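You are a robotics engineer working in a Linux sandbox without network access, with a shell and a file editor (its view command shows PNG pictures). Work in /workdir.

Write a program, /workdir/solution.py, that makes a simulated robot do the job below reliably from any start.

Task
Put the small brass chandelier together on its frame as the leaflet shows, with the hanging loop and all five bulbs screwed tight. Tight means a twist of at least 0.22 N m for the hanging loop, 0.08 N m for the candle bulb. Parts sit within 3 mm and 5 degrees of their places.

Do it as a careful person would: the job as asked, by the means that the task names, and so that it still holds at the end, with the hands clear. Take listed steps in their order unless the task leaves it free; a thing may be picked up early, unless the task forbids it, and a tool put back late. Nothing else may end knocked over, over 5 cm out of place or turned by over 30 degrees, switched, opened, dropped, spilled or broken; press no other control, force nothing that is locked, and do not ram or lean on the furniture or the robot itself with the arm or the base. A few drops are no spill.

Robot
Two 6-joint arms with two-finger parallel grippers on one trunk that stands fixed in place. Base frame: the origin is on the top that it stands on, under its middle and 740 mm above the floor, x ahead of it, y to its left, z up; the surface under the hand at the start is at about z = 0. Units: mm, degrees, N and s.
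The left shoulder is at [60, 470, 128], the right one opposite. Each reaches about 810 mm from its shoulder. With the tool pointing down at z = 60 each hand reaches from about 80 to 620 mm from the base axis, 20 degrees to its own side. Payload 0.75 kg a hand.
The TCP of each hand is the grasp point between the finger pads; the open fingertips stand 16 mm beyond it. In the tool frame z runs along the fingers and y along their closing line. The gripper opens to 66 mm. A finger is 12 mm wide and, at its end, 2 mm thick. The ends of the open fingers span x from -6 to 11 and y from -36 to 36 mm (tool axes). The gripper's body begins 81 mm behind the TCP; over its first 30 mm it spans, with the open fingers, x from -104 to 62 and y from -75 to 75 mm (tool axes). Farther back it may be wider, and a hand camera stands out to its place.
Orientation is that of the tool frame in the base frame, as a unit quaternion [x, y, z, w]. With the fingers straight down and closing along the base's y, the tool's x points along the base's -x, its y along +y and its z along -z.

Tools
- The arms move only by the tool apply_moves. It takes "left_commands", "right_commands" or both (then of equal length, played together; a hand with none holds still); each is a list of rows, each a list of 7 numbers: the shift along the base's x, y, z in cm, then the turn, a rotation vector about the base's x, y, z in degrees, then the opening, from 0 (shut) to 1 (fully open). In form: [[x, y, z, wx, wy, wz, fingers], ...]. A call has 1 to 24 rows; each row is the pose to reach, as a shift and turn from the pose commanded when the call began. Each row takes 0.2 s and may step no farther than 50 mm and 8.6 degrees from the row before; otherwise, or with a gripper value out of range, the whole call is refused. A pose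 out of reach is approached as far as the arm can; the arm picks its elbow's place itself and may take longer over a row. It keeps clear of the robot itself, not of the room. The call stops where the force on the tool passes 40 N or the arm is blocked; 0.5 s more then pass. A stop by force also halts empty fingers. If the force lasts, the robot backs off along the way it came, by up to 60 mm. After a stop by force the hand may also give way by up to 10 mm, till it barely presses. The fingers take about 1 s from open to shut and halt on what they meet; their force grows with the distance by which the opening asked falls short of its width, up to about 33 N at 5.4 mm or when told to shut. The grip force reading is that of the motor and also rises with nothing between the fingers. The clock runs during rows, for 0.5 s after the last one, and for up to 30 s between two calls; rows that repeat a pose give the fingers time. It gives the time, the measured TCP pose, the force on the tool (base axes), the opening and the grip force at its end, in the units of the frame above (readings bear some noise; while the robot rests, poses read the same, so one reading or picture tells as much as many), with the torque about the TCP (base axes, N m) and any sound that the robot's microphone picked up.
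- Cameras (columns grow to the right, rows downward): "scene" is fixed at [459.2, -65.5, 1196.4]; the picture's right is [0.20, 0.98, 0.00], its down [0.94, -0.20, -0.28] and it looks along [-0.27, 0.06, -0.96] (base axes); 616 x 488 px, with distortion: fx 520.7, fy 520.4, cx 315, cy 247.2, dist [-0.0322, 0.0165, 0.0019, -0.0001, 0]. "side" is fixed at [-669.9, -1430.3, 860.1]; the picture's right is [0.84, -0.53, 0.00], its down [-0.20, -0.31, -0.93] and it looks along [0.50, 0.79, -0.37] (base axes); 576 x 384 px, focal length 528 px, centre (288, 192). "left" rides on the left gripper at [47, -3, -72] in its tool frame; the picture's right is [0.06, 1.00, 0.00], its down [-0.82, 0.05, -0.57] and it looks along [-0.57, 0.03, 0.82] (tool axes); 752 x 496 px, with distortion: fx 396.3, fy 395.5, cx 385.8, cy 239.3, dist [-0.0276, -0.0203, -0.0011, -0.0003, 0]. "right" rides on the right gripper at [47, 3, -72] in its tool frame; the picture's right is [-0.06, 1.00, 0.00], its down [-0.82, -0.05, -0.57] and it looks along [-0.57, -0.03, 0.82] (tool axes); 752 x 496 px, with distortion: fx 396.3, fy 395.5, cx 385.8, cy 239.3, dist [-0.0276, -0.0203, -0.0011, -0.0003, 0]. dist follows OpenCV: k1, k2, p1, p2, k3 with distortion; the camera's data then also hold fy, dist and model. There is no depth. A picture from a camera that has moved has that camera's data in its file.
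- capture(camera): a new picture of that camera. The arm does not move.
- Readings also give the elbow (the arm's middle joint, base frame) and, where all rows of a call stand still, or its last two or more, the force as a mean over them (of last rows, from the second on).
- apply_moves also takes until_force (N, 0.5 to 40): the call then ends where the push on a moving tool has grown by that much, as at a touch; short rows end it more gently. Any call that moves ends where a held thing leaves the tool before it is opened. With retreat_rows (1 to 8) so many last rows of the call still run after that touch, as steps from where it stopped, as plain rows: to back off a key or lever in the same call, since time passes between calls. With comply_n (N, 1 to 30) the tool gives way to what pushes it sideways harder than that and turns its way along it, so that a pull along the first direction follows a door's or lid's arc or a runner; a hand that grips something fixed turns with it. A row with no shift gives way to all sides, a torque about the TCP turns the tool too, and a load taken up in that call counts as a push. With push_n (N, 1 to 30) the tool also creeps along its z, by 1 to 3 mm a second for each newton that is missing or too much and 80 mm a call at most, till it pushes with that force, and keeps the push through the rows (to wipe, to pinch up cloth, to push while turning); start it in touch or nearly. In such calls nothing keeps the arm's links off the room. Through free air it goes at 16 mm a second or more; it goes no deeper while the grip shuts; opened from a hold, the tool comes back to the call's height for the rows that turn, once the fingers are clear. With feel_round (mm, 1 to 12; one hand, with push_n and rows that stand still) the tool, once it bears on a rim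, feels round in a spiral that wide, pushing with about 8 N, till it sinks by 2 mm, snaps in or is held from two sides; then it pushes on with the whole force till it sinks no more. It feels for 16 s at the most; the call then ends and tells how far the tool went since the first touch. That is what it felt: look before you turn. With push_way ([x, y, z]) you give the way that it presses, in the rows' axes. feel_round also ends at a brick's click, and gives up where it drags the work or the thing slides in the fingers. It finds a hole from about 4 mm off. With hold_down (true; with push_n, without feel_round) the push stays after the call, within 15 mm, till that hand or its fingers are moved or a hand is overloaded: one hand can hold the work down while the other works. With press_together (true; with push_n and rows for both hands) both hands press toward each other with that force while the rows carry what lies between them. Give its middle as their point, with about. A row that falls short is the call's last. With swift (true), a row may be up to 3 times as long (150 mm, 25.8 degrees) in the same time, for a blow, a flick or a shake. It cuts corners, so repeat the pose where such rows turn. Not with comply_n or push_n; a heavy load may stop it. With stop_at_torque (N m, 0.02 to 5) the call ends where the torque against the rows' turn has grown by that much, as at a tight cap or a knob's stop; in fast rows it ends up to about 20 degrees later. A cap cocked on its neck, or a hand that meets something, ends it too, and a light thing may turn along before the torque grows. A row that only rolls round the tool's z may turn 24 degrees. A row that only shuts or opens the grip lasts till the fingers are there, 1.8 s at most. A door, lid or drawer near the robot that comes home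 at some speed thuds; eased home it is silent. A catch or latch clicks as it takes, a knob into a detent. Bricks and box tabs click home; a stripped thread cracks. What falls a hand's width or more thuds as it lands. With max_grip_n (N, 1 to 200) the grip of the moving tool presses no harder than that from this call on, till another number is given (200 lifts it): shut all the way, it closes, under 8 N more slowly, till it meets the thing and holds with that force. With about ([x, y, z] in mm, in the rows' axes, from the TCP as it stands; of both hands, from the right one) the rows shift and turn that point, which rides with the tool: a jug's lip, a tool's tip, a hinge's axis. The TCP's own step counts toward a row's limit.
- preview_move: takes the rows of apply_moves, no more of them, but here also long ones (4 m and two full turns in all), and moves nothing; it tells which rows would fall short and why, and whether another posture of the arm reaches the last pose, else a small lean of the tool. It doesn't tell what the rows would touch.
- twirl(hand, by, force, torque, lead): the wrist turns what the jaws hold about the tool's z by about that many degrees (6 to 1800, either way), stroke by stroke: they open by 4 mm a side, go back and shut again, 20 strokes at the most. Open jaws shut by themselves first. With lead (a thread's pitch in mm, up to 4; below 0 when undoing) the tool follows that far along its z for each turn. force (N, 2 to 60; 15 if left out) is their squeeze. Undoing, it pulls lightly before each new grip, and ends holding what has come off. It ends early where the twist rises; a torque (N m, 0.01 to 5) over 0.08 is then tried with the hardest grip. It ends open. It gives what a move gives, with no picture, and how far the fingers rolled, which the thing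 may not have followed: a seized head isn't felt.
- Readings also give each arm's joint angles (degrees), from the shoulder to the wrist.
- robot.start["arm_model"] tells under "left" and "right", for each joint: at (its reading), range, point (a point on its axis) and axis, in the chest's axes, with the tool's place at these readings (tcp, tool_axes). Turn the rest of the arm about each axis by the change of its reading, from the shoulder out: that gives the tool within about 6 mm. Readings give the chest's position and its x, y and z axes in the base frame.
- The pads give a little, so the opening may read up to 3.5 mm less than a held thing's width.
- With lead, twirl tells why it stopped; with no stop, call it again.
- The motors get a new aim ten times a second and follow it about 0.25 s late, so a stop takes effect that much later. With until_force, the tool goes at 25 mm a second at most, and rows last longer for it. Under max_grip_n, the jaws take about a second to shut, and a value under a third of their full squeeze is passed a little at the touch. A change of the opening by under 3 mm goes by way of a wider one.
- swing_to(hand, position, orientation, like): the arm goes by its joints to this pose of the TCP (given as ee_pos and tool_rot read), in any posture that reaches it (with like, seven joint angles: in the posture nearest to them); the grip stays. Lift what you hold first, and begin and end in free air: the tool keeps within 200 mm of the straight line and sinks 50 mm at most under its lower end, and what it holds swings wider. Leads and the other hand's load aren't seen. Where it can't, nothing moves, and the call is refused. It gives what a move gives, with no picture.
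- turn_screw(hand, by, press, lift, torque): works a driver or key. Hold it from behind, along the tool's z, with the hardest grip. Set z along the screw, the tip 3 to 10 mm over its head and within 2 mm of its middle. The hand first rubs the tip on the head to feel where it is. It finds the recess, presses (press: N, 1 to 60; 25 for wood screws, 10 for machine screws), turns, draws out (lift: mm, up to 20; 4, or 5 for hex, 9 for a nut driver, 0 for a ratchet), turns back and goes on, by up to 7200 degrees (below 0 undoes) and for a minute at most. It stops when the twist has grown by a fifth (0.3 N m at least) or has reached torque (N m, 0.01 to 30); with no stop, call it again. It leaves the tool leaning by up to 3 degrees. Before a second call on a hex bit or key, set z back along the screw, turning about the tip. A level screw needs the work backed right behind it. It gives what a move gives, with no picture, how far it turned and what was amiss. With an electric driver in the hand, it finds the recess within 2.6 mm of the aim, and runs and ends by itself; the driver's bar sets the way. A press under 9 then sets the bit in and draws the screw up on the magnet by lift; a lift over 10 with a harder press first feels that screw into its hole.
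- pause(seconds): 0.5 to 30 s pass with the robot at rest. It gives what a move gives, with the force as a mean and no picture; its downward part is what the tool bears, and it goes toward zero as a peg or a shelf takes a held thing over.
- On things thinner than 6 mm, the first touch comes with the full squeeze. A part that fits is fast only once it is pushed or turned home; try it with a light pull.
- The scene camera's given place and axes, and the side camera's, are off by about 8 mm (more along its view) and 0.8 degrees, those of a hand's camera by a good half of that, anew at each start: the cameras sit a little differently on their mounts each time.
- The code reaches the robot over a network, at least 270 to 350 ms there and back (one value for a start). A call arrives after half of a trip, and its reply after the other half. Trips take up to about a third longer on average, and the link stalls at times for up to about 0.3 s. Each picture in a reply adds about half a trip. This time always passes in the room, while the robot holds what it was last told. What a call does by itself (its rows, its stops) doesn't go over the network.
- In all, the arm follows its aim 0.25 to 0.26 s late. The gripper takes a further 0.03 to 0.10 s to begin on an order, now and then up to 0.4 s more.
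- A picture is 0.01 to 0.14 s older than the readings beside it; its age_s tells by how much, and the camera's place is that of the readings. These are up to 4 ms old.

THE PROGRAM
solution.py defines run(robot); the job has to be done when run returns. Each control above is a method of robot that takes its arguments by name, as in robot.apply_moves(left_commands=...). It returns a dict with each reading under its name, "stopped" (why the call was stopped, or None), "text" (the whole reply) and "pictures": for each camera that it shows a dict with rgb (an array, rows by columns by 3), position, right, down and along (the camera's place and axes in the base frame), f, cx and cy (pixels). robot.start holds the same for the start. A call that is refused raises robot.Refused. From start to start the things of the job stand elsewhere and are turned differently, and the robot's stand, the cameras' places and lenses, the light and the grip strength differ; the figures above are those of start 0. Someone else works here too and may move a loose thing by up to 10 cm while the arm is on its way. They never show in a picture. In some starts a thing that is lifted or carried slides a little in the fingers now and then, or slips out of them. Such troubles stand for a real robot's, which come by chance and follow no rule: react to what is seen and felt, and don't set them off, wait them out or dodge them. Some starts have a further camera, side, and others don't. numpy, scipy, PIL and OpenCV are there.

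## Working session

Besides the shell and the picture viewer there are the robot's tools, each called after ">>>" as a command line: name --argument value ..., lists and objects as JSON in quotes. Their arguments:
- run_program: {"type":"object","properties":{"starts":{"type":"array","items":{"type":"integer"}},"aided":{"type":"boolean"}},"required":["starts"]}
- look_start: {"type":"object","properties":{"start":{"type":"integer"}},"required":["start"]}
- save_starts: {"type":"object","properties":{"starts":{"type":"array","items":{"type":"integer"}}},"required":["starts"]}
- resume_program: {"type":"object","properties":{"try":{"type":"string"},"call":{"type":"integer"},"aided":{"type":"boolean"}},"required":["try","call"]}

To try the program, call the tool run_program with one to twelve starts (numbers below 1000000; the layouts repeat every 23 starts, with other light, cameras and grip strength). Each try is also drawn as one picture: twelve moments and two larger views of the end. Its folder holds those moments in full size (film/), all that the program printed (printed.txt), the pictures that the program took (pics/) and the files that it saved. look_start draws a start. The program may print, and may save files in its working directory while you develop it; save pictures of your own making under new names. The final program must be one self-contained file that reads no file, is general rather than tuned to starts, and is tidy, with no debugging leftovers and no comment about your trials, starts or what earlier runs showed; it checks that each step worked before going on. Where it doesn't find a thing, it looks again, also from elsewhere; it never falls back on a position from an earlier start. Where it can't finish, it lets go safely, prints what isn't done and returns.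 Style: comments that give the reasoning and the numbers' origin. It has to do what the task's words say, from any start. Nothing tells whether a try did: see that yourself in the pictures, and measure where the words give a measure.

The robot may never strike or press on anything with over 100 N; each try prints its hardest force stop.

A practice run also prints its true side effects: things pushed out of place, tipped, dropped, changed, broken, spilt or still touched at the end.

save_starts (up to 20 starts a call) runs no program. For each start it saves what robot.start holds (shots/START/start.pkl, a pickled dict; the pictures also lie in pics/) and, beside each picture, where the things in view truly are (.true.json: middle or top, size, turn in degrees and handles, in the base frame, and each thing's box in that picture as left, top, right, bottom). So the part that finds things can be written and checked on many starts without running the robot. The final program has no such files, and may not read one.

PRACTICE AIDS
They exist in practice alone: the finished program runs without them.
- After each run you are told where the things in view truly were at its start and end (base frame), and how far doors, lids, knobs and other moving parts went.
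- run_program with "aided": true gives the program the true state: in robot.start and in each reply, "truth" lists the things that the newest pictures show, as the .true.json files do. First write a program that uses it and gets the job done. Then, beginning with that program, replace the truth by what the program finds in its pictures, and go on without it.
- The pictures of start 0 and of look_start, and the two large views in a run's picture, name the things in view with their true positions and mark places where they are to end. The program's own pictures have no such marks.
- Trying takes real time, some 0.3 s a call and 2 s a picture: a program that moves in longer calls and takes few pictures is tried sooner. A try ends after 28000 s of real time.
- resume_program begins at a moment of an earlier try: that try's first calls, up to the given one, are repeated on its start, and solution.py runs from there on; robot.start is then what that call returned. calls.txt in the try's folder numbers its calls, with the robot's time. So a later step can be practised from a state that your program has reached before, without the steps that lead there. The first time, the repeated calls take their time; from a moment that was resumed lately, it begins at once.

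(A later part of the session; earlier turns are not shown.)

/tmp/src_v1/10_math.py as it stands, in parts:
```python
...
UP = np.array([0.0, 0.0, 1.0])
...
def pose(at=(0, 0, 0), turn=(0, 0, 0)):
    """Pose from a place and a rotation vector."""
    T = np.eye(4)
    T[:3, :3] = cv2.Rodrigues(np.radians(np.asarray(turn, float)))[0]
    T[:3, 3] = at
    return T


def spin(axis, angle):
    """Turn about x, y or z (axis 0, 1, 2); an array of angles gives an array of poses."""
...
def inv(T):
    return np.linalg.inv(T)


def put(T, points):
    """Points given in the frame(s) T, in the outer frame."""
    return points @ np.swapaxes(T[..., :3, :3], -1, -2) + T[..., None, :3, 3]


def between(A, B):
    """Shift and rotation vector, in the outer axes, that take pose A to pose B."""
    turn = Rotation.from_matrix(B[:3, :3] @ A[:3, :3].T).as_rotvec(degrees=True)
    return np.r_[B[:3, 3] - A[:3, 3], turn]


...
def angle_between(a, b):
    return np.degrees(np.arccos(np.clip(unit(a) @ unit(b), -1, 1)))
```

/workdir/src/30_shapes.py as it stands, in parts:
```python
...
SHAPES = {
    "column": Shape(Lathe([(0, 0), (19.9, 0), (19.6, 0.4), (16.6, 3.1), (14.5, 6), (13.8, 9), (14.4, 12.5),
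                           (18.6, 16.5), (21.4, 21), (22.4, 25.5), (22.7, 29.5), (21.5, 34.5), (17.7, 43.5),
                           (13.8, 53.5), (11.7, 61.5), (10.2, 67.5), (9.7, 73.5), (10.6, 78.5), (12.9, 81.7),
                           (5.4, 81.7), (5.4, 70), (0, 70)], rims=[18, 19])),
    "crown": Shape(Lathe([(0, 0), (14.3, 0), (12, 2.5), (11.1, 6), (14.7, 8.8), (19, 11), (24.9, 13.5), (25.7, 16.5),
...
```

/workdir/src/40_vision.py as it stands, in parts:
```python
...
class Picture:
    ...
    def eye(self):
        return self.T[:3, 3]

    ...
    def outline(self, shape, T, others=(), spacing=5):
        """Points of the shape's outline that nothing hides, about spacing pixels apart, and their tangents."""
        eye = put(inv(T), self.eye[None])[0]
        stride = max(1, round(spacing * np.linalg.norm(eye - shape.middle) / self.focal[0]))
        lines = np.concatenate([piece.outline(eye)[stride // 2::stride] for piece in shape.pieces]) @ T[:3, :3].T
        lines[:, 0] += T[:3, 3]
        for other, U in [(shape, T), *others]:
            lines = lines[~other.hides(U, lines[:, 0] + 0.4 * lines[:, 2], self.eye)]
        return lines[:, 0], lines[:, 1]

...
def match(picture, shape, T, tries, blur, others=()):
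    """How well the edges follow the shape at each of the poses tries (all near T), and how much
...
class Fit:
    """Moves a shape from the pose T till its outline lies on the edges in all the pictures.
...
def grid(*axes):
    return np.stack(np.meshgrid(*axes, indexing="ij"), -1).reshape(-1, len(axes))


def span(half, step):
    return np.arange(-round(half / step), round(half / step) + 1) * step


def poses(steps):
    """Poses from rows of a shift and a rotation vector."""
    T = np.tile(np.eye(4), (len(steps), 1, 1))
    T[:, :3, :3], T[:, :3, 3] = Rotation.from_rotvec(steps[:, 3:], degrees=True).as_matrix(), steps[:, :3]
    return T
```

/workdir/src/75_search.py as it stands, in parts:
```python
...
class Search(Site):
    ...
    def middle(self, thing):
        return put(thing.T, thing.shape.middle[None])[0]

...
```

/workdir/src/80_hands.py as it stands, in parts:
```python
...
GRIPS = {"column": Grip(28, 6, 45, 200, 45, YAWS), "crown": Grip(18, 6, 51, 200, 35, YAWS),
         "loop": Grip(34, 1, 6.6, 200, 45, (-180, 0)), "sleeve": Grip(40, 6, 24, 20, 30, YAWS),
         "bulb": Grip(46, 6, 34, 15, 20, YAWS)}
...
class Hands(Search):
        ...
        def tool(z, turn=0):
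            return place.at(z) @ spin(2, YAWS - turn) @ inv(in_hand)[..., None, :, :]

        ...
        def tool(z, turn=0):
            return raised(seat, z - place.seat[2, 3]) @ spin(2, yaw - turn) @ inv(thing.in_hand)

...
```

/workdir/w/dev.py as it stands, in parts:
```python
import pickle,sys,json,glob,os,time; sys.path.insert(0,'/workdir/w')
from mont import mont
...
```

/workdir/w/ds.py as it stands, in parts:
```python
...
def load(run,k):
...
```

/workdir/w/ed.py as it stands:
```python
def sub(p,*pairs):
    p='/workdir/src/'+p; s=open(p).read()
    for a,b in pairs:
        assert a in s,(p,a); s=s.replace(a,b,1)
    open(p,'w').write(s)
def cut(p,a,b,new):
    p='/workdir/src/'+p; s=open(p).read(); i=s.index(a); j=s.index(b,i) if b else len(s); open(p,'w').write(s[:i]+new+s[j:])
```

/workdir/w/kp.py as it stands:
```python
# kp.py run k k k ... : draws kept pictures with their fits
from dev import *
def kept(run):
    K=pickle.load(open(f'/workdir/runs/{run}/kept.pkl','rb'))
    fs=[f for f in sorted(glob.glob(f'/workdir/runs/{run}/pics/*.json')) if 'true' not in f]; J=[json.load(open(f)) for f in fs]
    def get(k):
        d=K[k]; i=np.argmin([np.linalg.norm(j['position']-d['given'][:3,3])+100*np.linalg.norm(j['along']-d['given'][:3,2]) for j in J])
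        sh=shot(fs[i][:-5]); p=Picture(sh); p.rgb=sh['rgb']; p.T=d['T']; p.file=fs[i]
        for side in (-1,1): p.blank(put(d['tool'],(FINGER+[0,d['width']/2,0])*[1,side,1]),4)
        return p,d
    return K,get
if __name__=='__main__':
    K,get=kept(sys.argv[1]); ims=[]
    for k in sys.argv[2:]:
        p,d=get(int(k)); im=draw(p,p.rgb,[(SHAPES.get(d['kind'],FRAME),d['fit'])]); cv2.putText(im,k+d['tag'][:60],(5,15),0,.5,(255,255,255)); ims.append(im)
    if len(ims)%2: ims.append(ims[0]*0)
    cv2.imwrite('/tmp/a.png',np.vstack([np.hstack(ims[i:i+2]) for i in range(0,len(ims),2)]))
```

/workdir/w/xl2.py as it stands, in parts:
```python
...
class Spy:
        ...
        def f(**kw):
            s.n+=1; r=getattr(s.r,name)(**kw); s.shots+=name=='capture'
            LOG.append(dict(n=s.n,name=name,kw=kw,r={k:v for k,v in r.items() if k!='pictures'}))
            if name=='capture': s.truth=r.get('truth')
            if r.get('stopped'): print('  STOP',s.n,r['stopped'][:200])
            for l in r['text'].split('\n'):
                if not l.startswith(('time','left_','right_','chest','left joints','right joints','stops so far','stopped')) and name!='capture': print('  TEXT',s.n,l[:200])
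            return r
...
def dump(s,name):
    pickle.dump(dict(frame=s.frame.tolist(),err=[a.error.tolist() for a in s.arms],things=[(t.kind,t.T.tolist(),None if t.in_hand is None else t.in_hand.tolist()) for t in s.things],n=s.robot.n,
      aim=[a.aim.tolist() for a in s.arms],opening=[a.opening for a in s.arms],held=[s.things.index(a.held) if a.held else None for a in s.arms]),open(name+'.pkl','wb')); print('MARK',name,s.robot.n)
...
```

View /tmp/a.png

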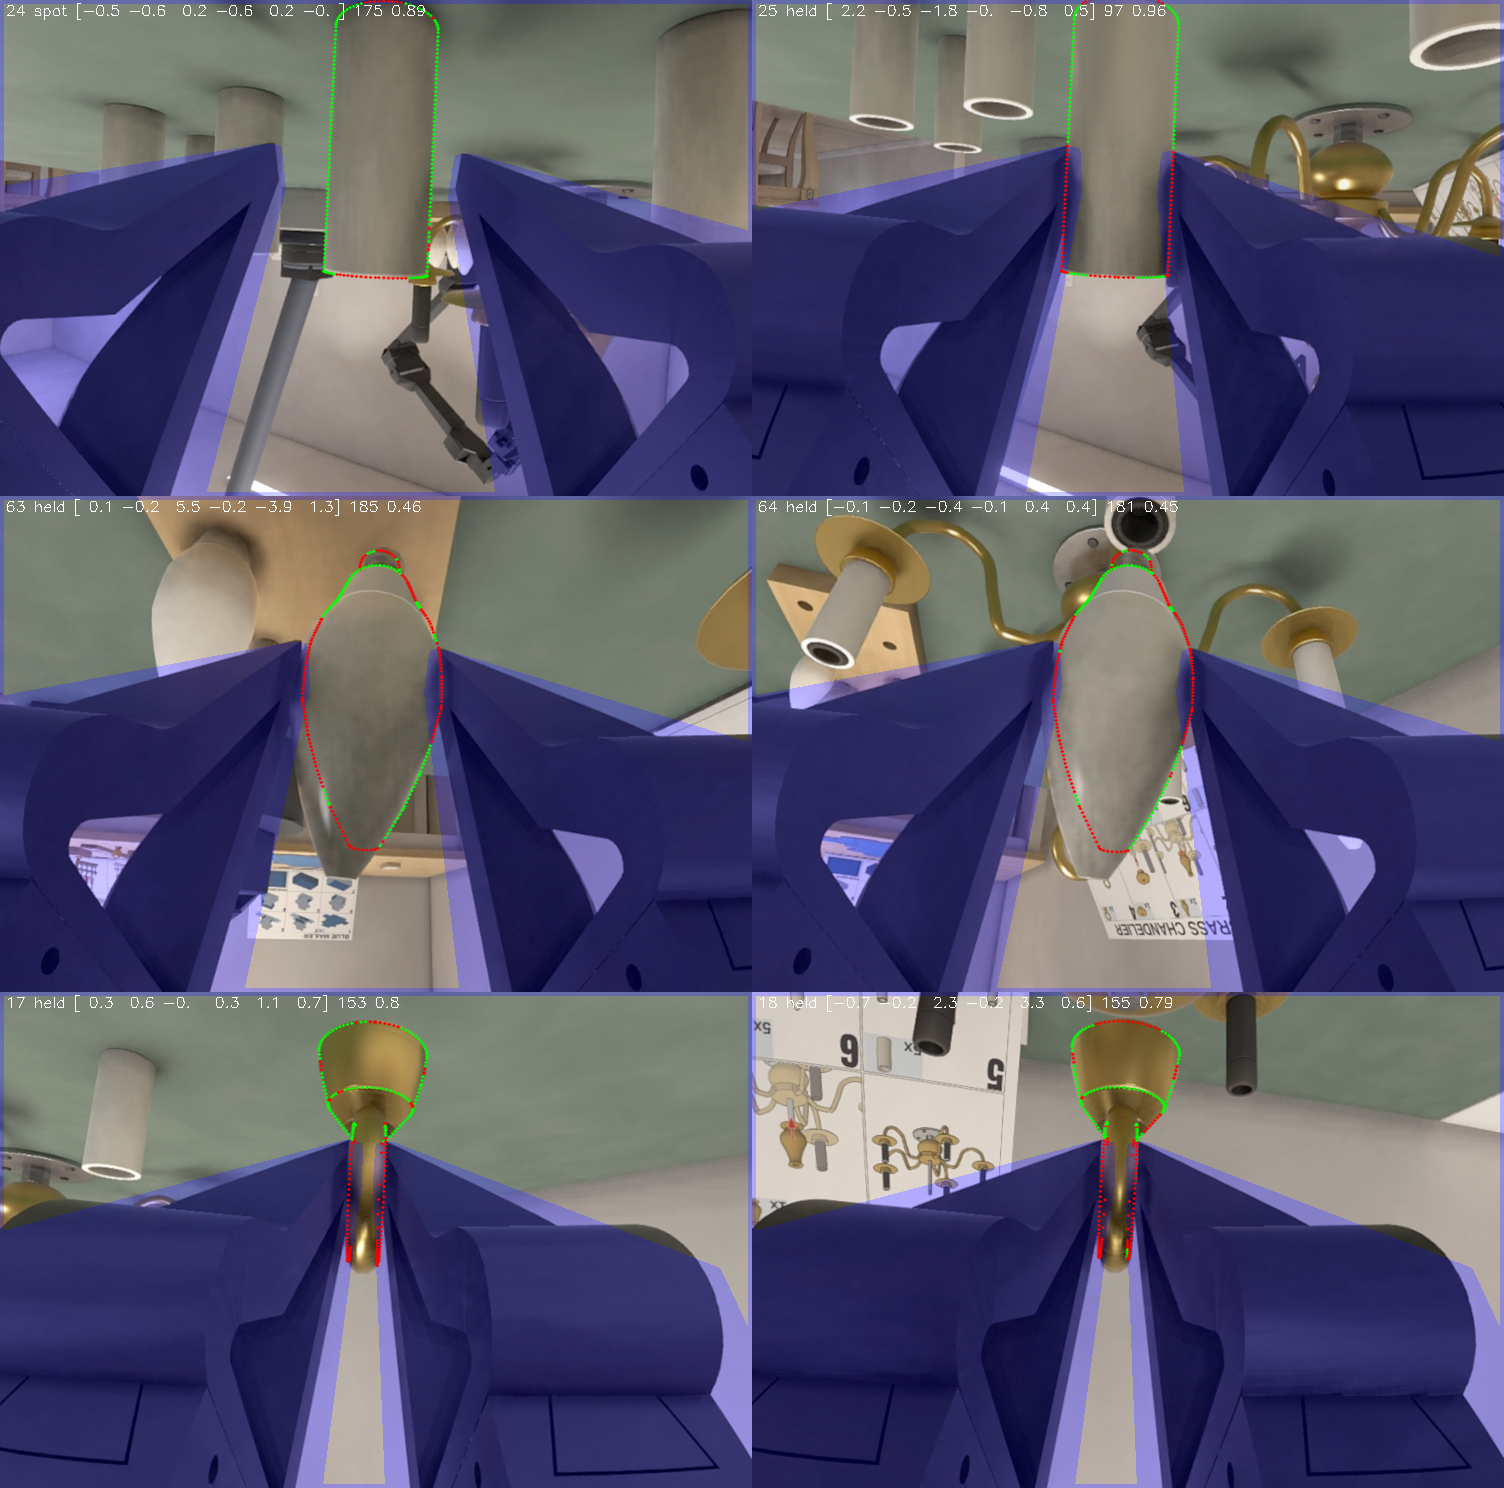

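```bash
cd /workdir/w; export OMP_NUM_THREADS=1; python3 - <<'E'
from ed import *
sub('40_vision.py',("""        stride = max(1, round(spacing * np.linalg.norm(eye - shape.middle) / self.focal[0]))
        lines = np.concatenate([piece.outline(eye)[stride // 2::stride] for piece in shape.pieces]) @ T[:3, :3].T
""","""        stride = max(1, spacing * np.linalg.norm(eye - shape.middle) / self.focal[0])
        lines = np.concatenate([piece.outline(eye) for piece in shape.pieces])
        lines = lines[np.arange(stride / 2, len(lines), stride).astype(int)] @ T[:3, :3].T
"""))
E
cat > /tmp/h3.py <<'E'
import sys,re; sys.path.insert(0,'/workdir/w')
from kp import *
def measure(p,shape,guess,pivot):
    shifts=pivot@poses(grid(span(7.5,1.5),span(3,0.75),span(7.5,1.5),[0],[0],[0]))@inv(pivot)
    turns=poses(grid([0],[0],[0],span(4,4),span(20,4),[0]))
    starts=[]
    for T in pivot@turns@inv(pivot)@guess:
        s=match(p,shape,T,shifts@T,2.5)[0]; starts.append((s.max(),shifts[s.argmax()]@T))
    starts=[T for _,T in sorted(starts,key=lambda x:-x[0])]
    fits=[Fit([p],shape,guess,pivot,[1,1,1,.5,.5,3],(5,4,3,3))]+[Fit([p],shape,T,pivot,[3,1.5,3,1.5,2,3],(8,6,4,3,3)) for T in [guess,*starts]]
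    return fits
rng=np.random.default_rng(0); OUT=[]
for run in sys.argv[2:]:
    K,get=kept(run); cnt={}; txt=open(f'/workdir/runs/{run}/printed.txt').read(); first=True
    for k,d in enumerate(K):
        if d['tag'].startswith(' spot'): first=True
        if not d['tag'].startswith(' held'): continue
        kind=d['kind']
        if run=='030_start13' and k==2: continue
        m=re.search(r'\[k%d\] est-truth \[([^\]]*)\] tilt (\d+)'%k,txt)
        if not m: continue
        p,d=get(k); shape=SHAPES[kind]; tool=d['tool']; pivot=tool@pose([1,0,GRIPS[kind].depth])
        centre=put(d['fit'],shape.middle[None])[0]-np.array(list(map(float,m[1].split())))
        sl=np.array(list(map(float,re.findall(r'\[([^\]]*)\]',d['tag'])[0].split())))
        guess=pivot@inv(pose(sl[:3],sl[3:]))@inv(pivot)@d['fit']
        pivot=pivot@spin(1,np.degrees(np.arctan2(*(pivot[:3,[0,2]].T@-guess[:3,2]))))
        for t in range(2):
            pert=np.r_[rng.uniform(-6,6),rng.uniform(-1,1),rng.uniform(-6,6),0,rng.uniform(-15,15),0]*(t>0)
            g=pivot@pose(pert[:3],pert[3:])@inv(pivot)@guess; t0=time.time()
            fits=measure(p,shape,g,pivot)
            OUT.append(dict(run=run,k=k,t=t,kind=kind,first=first,dt=time.time()-t0,tilt=int(m[2]),old=np.r_[put(d['fit'],shape.middle[None])[0]-centre,angle_between(d['fit'][:3,2],UP)],
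              F=[(f.hits,f.seen,np.linalg.norm(between(np.eye(4),inv(pivot)@f.T@inv(g)@pivot)),*(put(f.T,shape.middle[None])[0]-centre),angle_between(f.T[:3,2],UP)) for f in fits]))
        first=False
pickle.dump(OUT,open(sys.argv[1],'wb'))
E
(python3 /tmp/h3.py /tmp/h1a.pkl 030_start15 030_start12 030_start2 030_start7 &  python3 /tmp/h3.py /tmp/h1b.pkl 030_start9 030_start13  ; wait) 2>&1 | tail -5
cat > /tmp/h2.py <<'E'
import pickle,numpy as np
O=pickle.load(open('/tmp/h1a.pkl','rb'))+pickle.load(open('/tmp/h1b.pkl','rb')); print(len(O),np.mean([o['dt'] for o in O]))
def ev(name,f,show=False,n=99):
    res={}
    for o in O:
        F=np.array(o['F'])[:n]; i=f(F).argmax() if f else -1; b=F[i] if f else np.r_[0,0,0,o['old']]; e=abs(b[5]+0.9),abs(b[6]-o['tilt']); bad=e[0]>2.5 or e[1]>3.5
        res.setdefault(o['kind'],[]).append((bad,*e))
        if show and bad: print('   ',o['run'],o['k'],o['t'],o['kind'],i,b.round(1).tolist(),'tilt',o['tilt'],'old',o['old'].round(1))
    print(name,{k:f'{sum(x[0] for x in v)}/{len(v)} %.1f %.1f'%tuple(np.sqrt(np.mean(np.square(v),0))[1:]) for k,v in res.items()})
if __name__=='__main__':
  ev('old',None)
  for m in (0,0.5,1):
    for c in (0.3,1,2):
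      for b in (0,6): ev(f'm{m} c{c} b{b}',lambda F:F[:,0]-m*(F[:,1]-F[:,0])-c*F[:,2]+b*(np.arange(len(F))==0))
  for n in (8,12,99): ev('x',lambda F:F[:,0]-.5*(F[:,1]-F[:,0])-1*F[:,2],n==99,n)
E
python3 /tmp/h2.py
```

```text
236 1.641481773327973
old {'column': '0/24 0.4 0.4', 'crown': '0/24 0.7 0.6', 'loop': '2/26 0.6 3.4', 'sleeve': '0/80 0.6 1.2', 'bulb': '8/82 1.6 1.4'}
m0 c0.3 b0 {'column': '0/24 0.4 0.4', 'crown': '0/24 0.6 0.5', 'loop': '4/26 0.9 2.5', 'sleeve': '7/80 0.7 1.9', 'bulb': '1/82 0.7 1.1'}
m0 c0.3 b6 {'column': '0/24 0.4 0.4', 'crown': '0/24 0.6 0.5', 'loop': '3/26 0.9 2.3', 'sleeve': '6/80 0.7 1.7', 'bulb': '1/82 0.7 1.1'}
m0 c1 b0 {'column': '0/24 0.4 0.4', 'crown': '0/24 0.6 0.5', 'loop': '4/26 0.9 2.5', 'sleeve': '6/80 0.7 1.7', 'bulb': '1/82 0.7 1.1'}
m0 c1 b6 {'column': '0/24 0.4 0.4', 'crown': '0/24 0.6 0.5', 'loop': '4/26 0.9 2.5', 'sleeve': '6/80 0.7 1.7', 'bulb': '1/82 0.7 1.1'}
m0 c2 b0 {'column': '0/24 0.4 0.4', 'crown': '0/24 0.6 0.5', 'loop': '4/26 1.0 2.7', 'sleeve': '7/80 0.7 2.0', 'bulb': '1/82 0.7 1.1'}
m0 c2 b6 {'column': '0/24 0.4 0.4', 'crown': '0/24 0.6 0.5', 'loop': '4/26 1.0 2.7', 'sleeve': '7/80 0.7 2.0', 'bulb': '1/82 0.7 1.1'}
m0.5 c0.3 b0 {'column': '0/24 0.4 0.4', 'crown': '0/24 0.6 0.5', 'loop': '3/26 1.0 2.4', 'sleeve': '6/80 0.7 1.7', 'bulb': '1/82 0.7 1.1'}
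m0.5 c0.3 b6 {'column': '0/24 0.4 0.4', 'crown': '0/24 0.6 0.5', 'loop': '3/26 1.0 2.4', 'sleeve': '6/80 0.7 1.7', 'bulb': '1/82 0.7 1.1'}
m0.5 c1 b0 {'column': '0/24 0.4 0.4', 'crown': '0/24 0.6 0.5', 'loop': '3/26 1.0 2.3', 'sleeve': '6/80 0.7 1.7', 'bulb': '1/82 0.7 1.1'}
m0.5 c1 b6 {'column': '0/24 0.4 0.4', 'crown': '0/24 0.6 0.5', 'loop': '3/26 1.0 2.4', 'sleeve': '6/80 0.7 1.7', 'bulb': '1/82 0.7 1.1'}
m0.5 c2 b0 {'column': '0/24 0.4 0.4', 'crown': '0/24 0.6 0.5', 'loop': '3/26 1.0 2.4', 'sleeve': '6/80 0.7 1.7', 'bulb': '1/82 0.7 1.1'}
m0.5 c2 b6 {'column': '0/24 0.4 0.4', 'crown': '0/24 0.6 0.5', 'loop': '3/26 1.0 2.4', 'sleeve': '6/80 0.7 1.7', 'bulb': '1/82 0.7 1.1'}
m1 c0.3 b0 {'column': '0/24 0.4 0.4', 'crown': '0/24 0.6 0.5', 'loop': '2/26 1.0 2.1', 'sleeve': '6/80 0.7 1.7', 'bulb': '1/82 0.7 1.1'}
m1 c0.3 b6 {'column': '0/24 0.4 0.4', 'crown': '0/24 0.6 0.5', 'loop': '2/26 1.0 2.1', 'sleeve': '6/80 0.7 1.7', 'bulb': '1/82 0.7 1.1'}
m1 c1 b0 {'column': '0/24 0.4 0.4', 'crown': '0/24 0.6 0.5', 'loop': '3/26 1.0 2.2', 'sleeve': '6/80 0.7 1.7', 'bulb': '1/82 0.7 1.1'}
m1 c1 b6 {'column': '0/24 0.4 0.4', 'crown': '0/24 0.6 0.5', 'loop': '3/26 1.0 2.2', 'sleeve': '6/80 0.7 1.7', 'bulb': '1/82 0.7 1.1'}
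m1 c2 b0 {'column': '0/24 0.4 0.4', 'crown': '0/24 0.6 0.5', 'loop': '3/26 1.0 2.2', 'sleeve': '5/80 0.7 1.6', 'bulb': '1/82 0.7 1.1'}
m1 c2 b6 {'column': '0/24 0.4 0.4', 'crown': '0/24 0.6 0.5', 'loop': '3/26 1.0 2.2', 'sleeve': '5/80 0.7 1.6', 'bulb': '1/82 0.7 1.1'}
x {'column': '0/24 0.4 0.4', 'crown': '0/24 0.6 0.5', 'loop': '3/26 1.4 2.2', 'sleeve': '6/80 0.7 1.7', 'bulb': '1/82 0.7 1.1'}
x {'column': '0/24 0.4 0.4', 'crown': '0/24 0.6 0.5', 'loop': '3/26 1.0 2.2', 'sleeve': '6/80 0.7 1.7', 'bulb': '1/82 0.7 1.1'}
    030_start15 16 0 loop 9 [95.0, 121.0, 2.3, -4.7, -2.5, 2.4, 1.9] tilt 8 old [ 1.3 -4.9 -0.9 19.1]
    030_start2 17 1 loop 13 [109.0, 140.0, 6.9, 3.5, 0.7, -0.3, 6.1] tilt 1 old [ 4.6 -0.7 -0.2  0.9]
    030_start2 25 0 sleeve 2 [157.0, 164.0, 8.0, 5.8, 0.1, -1.4, 6.2] tilt 1 old [ 4.8 -1.6 -1.8  1.4]
    030_start2 25 1 sleeve 7 [151.0, 164.0, 8.2, 6.0, 0.3, -1.4, 6.3] tilt 1 old [ 4.8 -1.6 -1.8  1.4]
    030_start2 26 0 sleeve 4 [128.0, 164.0, 5.3, 3.2, -1.3, 0.2, 5.0] tilt 1 old [ 3.2 -2.  -0.4  1.2]
    030_start2 26 1 sleeve 7 [139.0, 163.0, 16.1, 3.3, -0.4, 0.1, 5.2] tilt 1 old [ 3.2 -2.  -0.4  1.2]
    030_start2 55 1 bulb 2 [93.0, 131.0, 16.6, 3.3, -1.3, -3.5, 0.4] tilt 2 old [ 2.8  0.  -0.9  1.5]
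    030_start7 22 0 sleeve 2 [153.0, 172.0, 8.7, -4.8, 1.8, -0.6, 6.8] tilt 1 old [-3.6  1.6 -1.1  3.5]
    030_start7 22 1 sleeve 7 [137.0, 173.0, 16.0, -4.3, 1.7, -0.6, 6.9] tilt 1 old [-3.6  1.6 -1.1  3.5]
    030_start13 17 1 loop 6 [104.0, 139.0, 16.2, 2.1, -1.6, -1.7, 3.7] tilt 0 old [ 2.4 -2.1 -1.7  1.5]
x {'column': '0/24 0.4 0.4', 'crown': '0/24 0.6 0.5', 'loop': '3/26 1.0 2.3', 'sleeve': '6/80 0.7 1.7', 'bulb': '1/82 0.7 1.1'}
```

```bash
cd /workdir/w; export OMP_NUM_THREADS=1; cat > /tmp/h4.py <<'E'
import sys; sys.path.insert(0,'/tmp')
from h2 import *
for c in (0.003,0.006,0.012):
  for b in (0,0.03):
    ev(f'floor c{c} b{b}',lambda F:F[:,0]/np.maximum(F[:,1],F[0,1])-c*F[:,2]+b*(np.arange(len(F))==0))
    ev(f'  med c{c} b{b}',lambda F:F[:,0]/np.maximum(F[:,1],np.median(F[:,1]))-c*F[:,2]+b*(np.arange(len(F))==0))
    ev(f'  +60 c{c} b{b}',lambda F:F[:,0]/(F[:,1]+60)-c*F[:,2]+b*(np.arange(len(F))==0))
for n in (10,14,99): ev('x',lambda F:F[:,0]/np.maximum(F[:,1],np.median(F[:,1]))-.006*F[:,2],True,n)
E
python3 /tmp/h4.py
```

```text
236 1.641481773327973
floor c0.003 b0 {'column': '0/24 0.4 0.4', 'crown': '0/24 0.6 0.5', 'loop': '3/26 1.0 2.4', 'sleeve': '2/80 0.6 1.3', 'bulb': '1/82 0.7 1.1'}
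  med c0.003 b0 {'column': '0/24 0.4 0.4', 'crown': '0/24 0.6 0.5', 'loop': '3/26 0.9 2.4', 'sleeve': '2/80 0.7 1.3', 'bulb': '1/82 0.7 1.1'}
  +60 c0.003 b0 {'column': '0/24 0.4 0.4', 'crown': '0/24 0.6 0.5', 'loop': '3/26 1.0 2.2', 'sleeve': '4/80 0.7 1.5', 'bulb': '1/82 0.7 1.1'}
floor c0.003 b0.03 {'column': '0/24 0.4 0.4', 'crown': '0/24 0.6 0.5', 'loop': '3/26 1.0 2.4', 'sleeve': '2/80 0.6 1.3', 'bulb': '1/82 0.7 1.1'}
  med c0.003 b0.03 {'column': '0/24 0.4 0.4', 'crown': '0/24 0.6 0.6', 'loop': '3/26 0.9 2.3', 'sleeve': '2/80 0.7 1.3', 'bulb': '1/82 0.7 1.1'}
  +60 c0.003 b0.03 {'column': '0/24 0.4 0.4', 'crown': '0/24 0.6 0.5', 'loop': '3/26 1.0 2.3', 'sleeve': '4/80 0.7 1.5', 'bulb': '1/82 0.7 1.1'}
floor c0.006 b0 {'column': '0/24 0.4 0.4', 'crown': '0/24 0.6 0.5', 'loop': '3/26 1.0 2.4', 'sleeve': '1/80 0.6 1.2', 'bulb': '1/82 0.7 1.1'}
  med c0.006 b0 {'column': '0/24 0.4 0.4', 'crown': '0/24 0.6 0.5', 'loop': '3/26 1.0 2.5', 'sleeve': '2/80 0.6 1.3', 'bulb': '1/82 0.7 1.1'}
  +60 c0.006 b0 {'column': '0/24 0.4 0.4', 'crown': '0/24 0.6 0.5', 'loop': '3/26 1.0 2.2', 'sleeve': '4/80 0.6 1.5', 'bulb': '1/82 0.7 1.1'}
floor c0.006 b0.03 {'column': '0/24 0.4 0.4', 'crown': '0/24 0.6 0.5', 'loop': '3/26 1.0 2.4', 'sleeve': '1/80 0.6 1.2', 'bulb': '1/82 0.7 1.1'}
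  med c0.006 b0.03 {'column': '0/24 0.4 0.4', 'crown': '0/24 0.6 0.6', 'loop': '3/26 1.0 2.5', 'sleeve': '2/80 0.6 1.3', 'bulb': '1/82 0.7 1.1'}
  +60 c0.006 b0.03 {'column': '0/24 0.4 0.4', 'crown': '0/24 0.6 0.5', 'loop': '3/26 1.0 2.3', 'sleeve': '4/80 0.6 1.5', 'bulb': '1/82 0.7 1.1'}
floor c0.012 b0 {'column': '0/24 0.4 0.4', 'crown': '0/24 0.6 0.5', 'loop': '4/26 1.0 2.6', 'sleeve': '2/80 0.6 1.8', 'bulb': '1/82 0.7 1.1'}
  med c0.012 b0 {'column': '0/24 0.4 0.4', 'crown': '0/24 0.6 0.5', 'loop': '3/26 1.0 2.5', 'sleeve': '3/80 0.6 1.9', 'bulb': '1/82 0.7 1.1'}
  +60 c0.012 b0 {'column': '0/24 0.4 0.4', 'crown': '0/24 0.6 0.5', 'loop': '3/26 1.1 2.7', 'sleeve': '5/80 0.6 1.8', 'bulb': '2/82 0.8 1.8'}
floor c0.012 b0.03 {'column': '0/24 0.4 0.4', 'crown': '0/24 0.6 0.5', 'loop': '4/26 1.0 2.6', 'sleeve': '2/80 0.6 1.8', 'bulb': '1/82 0.7 1.1'}
  med c0.012 b0.03 {'column': '0/24 0.4 0.4', 'crown': '0/24 0.6 0.6', 'loop': '3/26 1.0 2.5', 'sleeve': '3/80 0.6 1.9', 'bulb': '1/82 0.7 1.1'}
  +60 c0.012 b0.03 {'column': '0/24 0.4 0.4', 'crown': '0/24 0.6 0.5', 'loop': '3/26 1.1 2.7', 'sleeve': '5/80 0.6 1.9', 'bulb': '2/82 0.8 1.8'}
    030_start15 16 0 loop 9 [95.0, 121.0, 2.3, -4.7, -2.5, 2.4, 1.9] tilt 8 old [ 1.3 -4.9 -0.9 19.1]
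    030_start2 17 1 loop 8 [96.0, 177.0, 9.7, 5.3, 0.6, -0.8, 5.1] tilt 1 old [ 4.6 -0.7 -0.2  0.9]
    030_start2 25 0 sleeve 2 [157.0, 164.0, 8.0, 5.8, 0.1, -1.4, 6.2] tilt 1 old [ 4.8 -1.6 -1.8  1.4]
    030_start2 25 1 sleeve 7 [151.0, 164.0, 8.2, 6.0, 0.3, -1.4, 6.3] tilt 1 old [ 4.8 -1.6 -1.8  1.4]
    030_start2 55 1 bulb 2 [93.0, 131.0, 16.6, 3.3, -1.3, -3.5, 0.4] tilt 2 old [ 2.8  0.  -0.9  1.5]
    030_start7 14 1 loop 4 [94.0, 147.0, 6.0, -3.8, 4.2, 0.2, 5.4] tilt 1 old [-4.7  3.2  0.2  1. ]
    030_start13 17 1 loop 6 [104.0, 139.0, 16.2, 2.1, -1.6, -1.7, 3.7] tilt 0 old [ 2.4 -2.1 -1.7  1.5]
x {'column': '0/24 0.4 0.4', 'crown': '0/24 0.6 0.5', 'loop': '4/26 1.0 2.4', 'sleeve': '2/80 0.7 1.3', 'bulb': '1/82 0.7 1.1'}
    030_start15 16 0 loop 9 [95.0, 121.0, 2.3, -4.7, -2.5, 2.4, 1.9] tilt 8 old [ 1.3 -4.9 -0.9 19.1]
    030_start2 17 1 loop 13 [109.0, 140.0, 6.9, 3.5, 0.7, -0.3, 6.1] tilt 1 old [ 4.6 -0.7 -0.2  0.9]
    030_start2 25 0 sleeve 2 [157.0, 164.0, 8.0, 5.8, 0.1, -1.4, 6.2] tilt 1 old [ 4.8 -1.6 -1.8  1.4]
    030_start2 25 1 sleeve 7 [151.0, 164.0, 8.2, 6.0, 0.3, -1.4, 6.3] tilt 1 old [ 4.8 -1.6 -1.8  1.4]
    030_start2 55 1 bulb 2 [93.0, 131.0, 16.6, 3.3, -1.3, -3.5, 0.4] tilt 2 old [ 2.8  0.  -0.9  1.5]
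    030_start13 17 1 loop 6 [104.0, 139.0, 16.2, 2.1, -1.6, -1.7, 3.7] tilt 0 old [ 2.4 -2.1 -1.7  1.5]
x {'column': '0/24 0.4 0.4', 'crown': '0/24 0.6 0.5', 'loop': '3/26 1.0 2.4', 'sleeve': '2/80 0.7 1.3', 'bulb': '1/82 0.7 1.1'}
    030_start15 16 0 loop 9 [95.0, 121.0, 2.3, -4.7, -2.5, 2.4, 1.9] tilt 8 old [ 1.3 -4.9 -0.9 19.1]
    030_start2 17 1 loop 13 [109.0, 140.0, 6.9, 3.5, 0.7, -0.3, 6.1] tilt 1 old [ 4.6 -0.7 -0.2  0.9]
    030_start2 25 0 sleeve 2 [157.0, 164.0, 8.0, 5.8, 0.1, -1.4, 6.2] tilt 1 old [ 4.8 -1.6 -1.8  1.4]
    030_start2 25 1 sleeve 7 [151.0, 164.0, 8.2, 6.0, 0.3, -1.4, 6.3] tilt 1 old [ 4.8 -1.6 -1.8  1.4]
    030_start2 55 1 bulb 2 [93.0, 131.0, 16.6, 3.3, -1.3, -3.5, 0.4] tilt 2 old [ 2.8  0.  -0.9  1.5]
    030_start13 17 1 loop 6 [104.0, 139.0, 16.2, 2.1, -1.6, -1.7, 3.7] tilt 0 old [ 2.4 -2.1 -1.7  1.5]
x {'column': '0/24 0.4 0.4', 'crown': '0/24 0.6 0.5', 'loop': '3/26 1.0 2.5', 'sleeve': '2/80 0.6 1.3', 'bulb': '1/82 0.7 1.1'}
```

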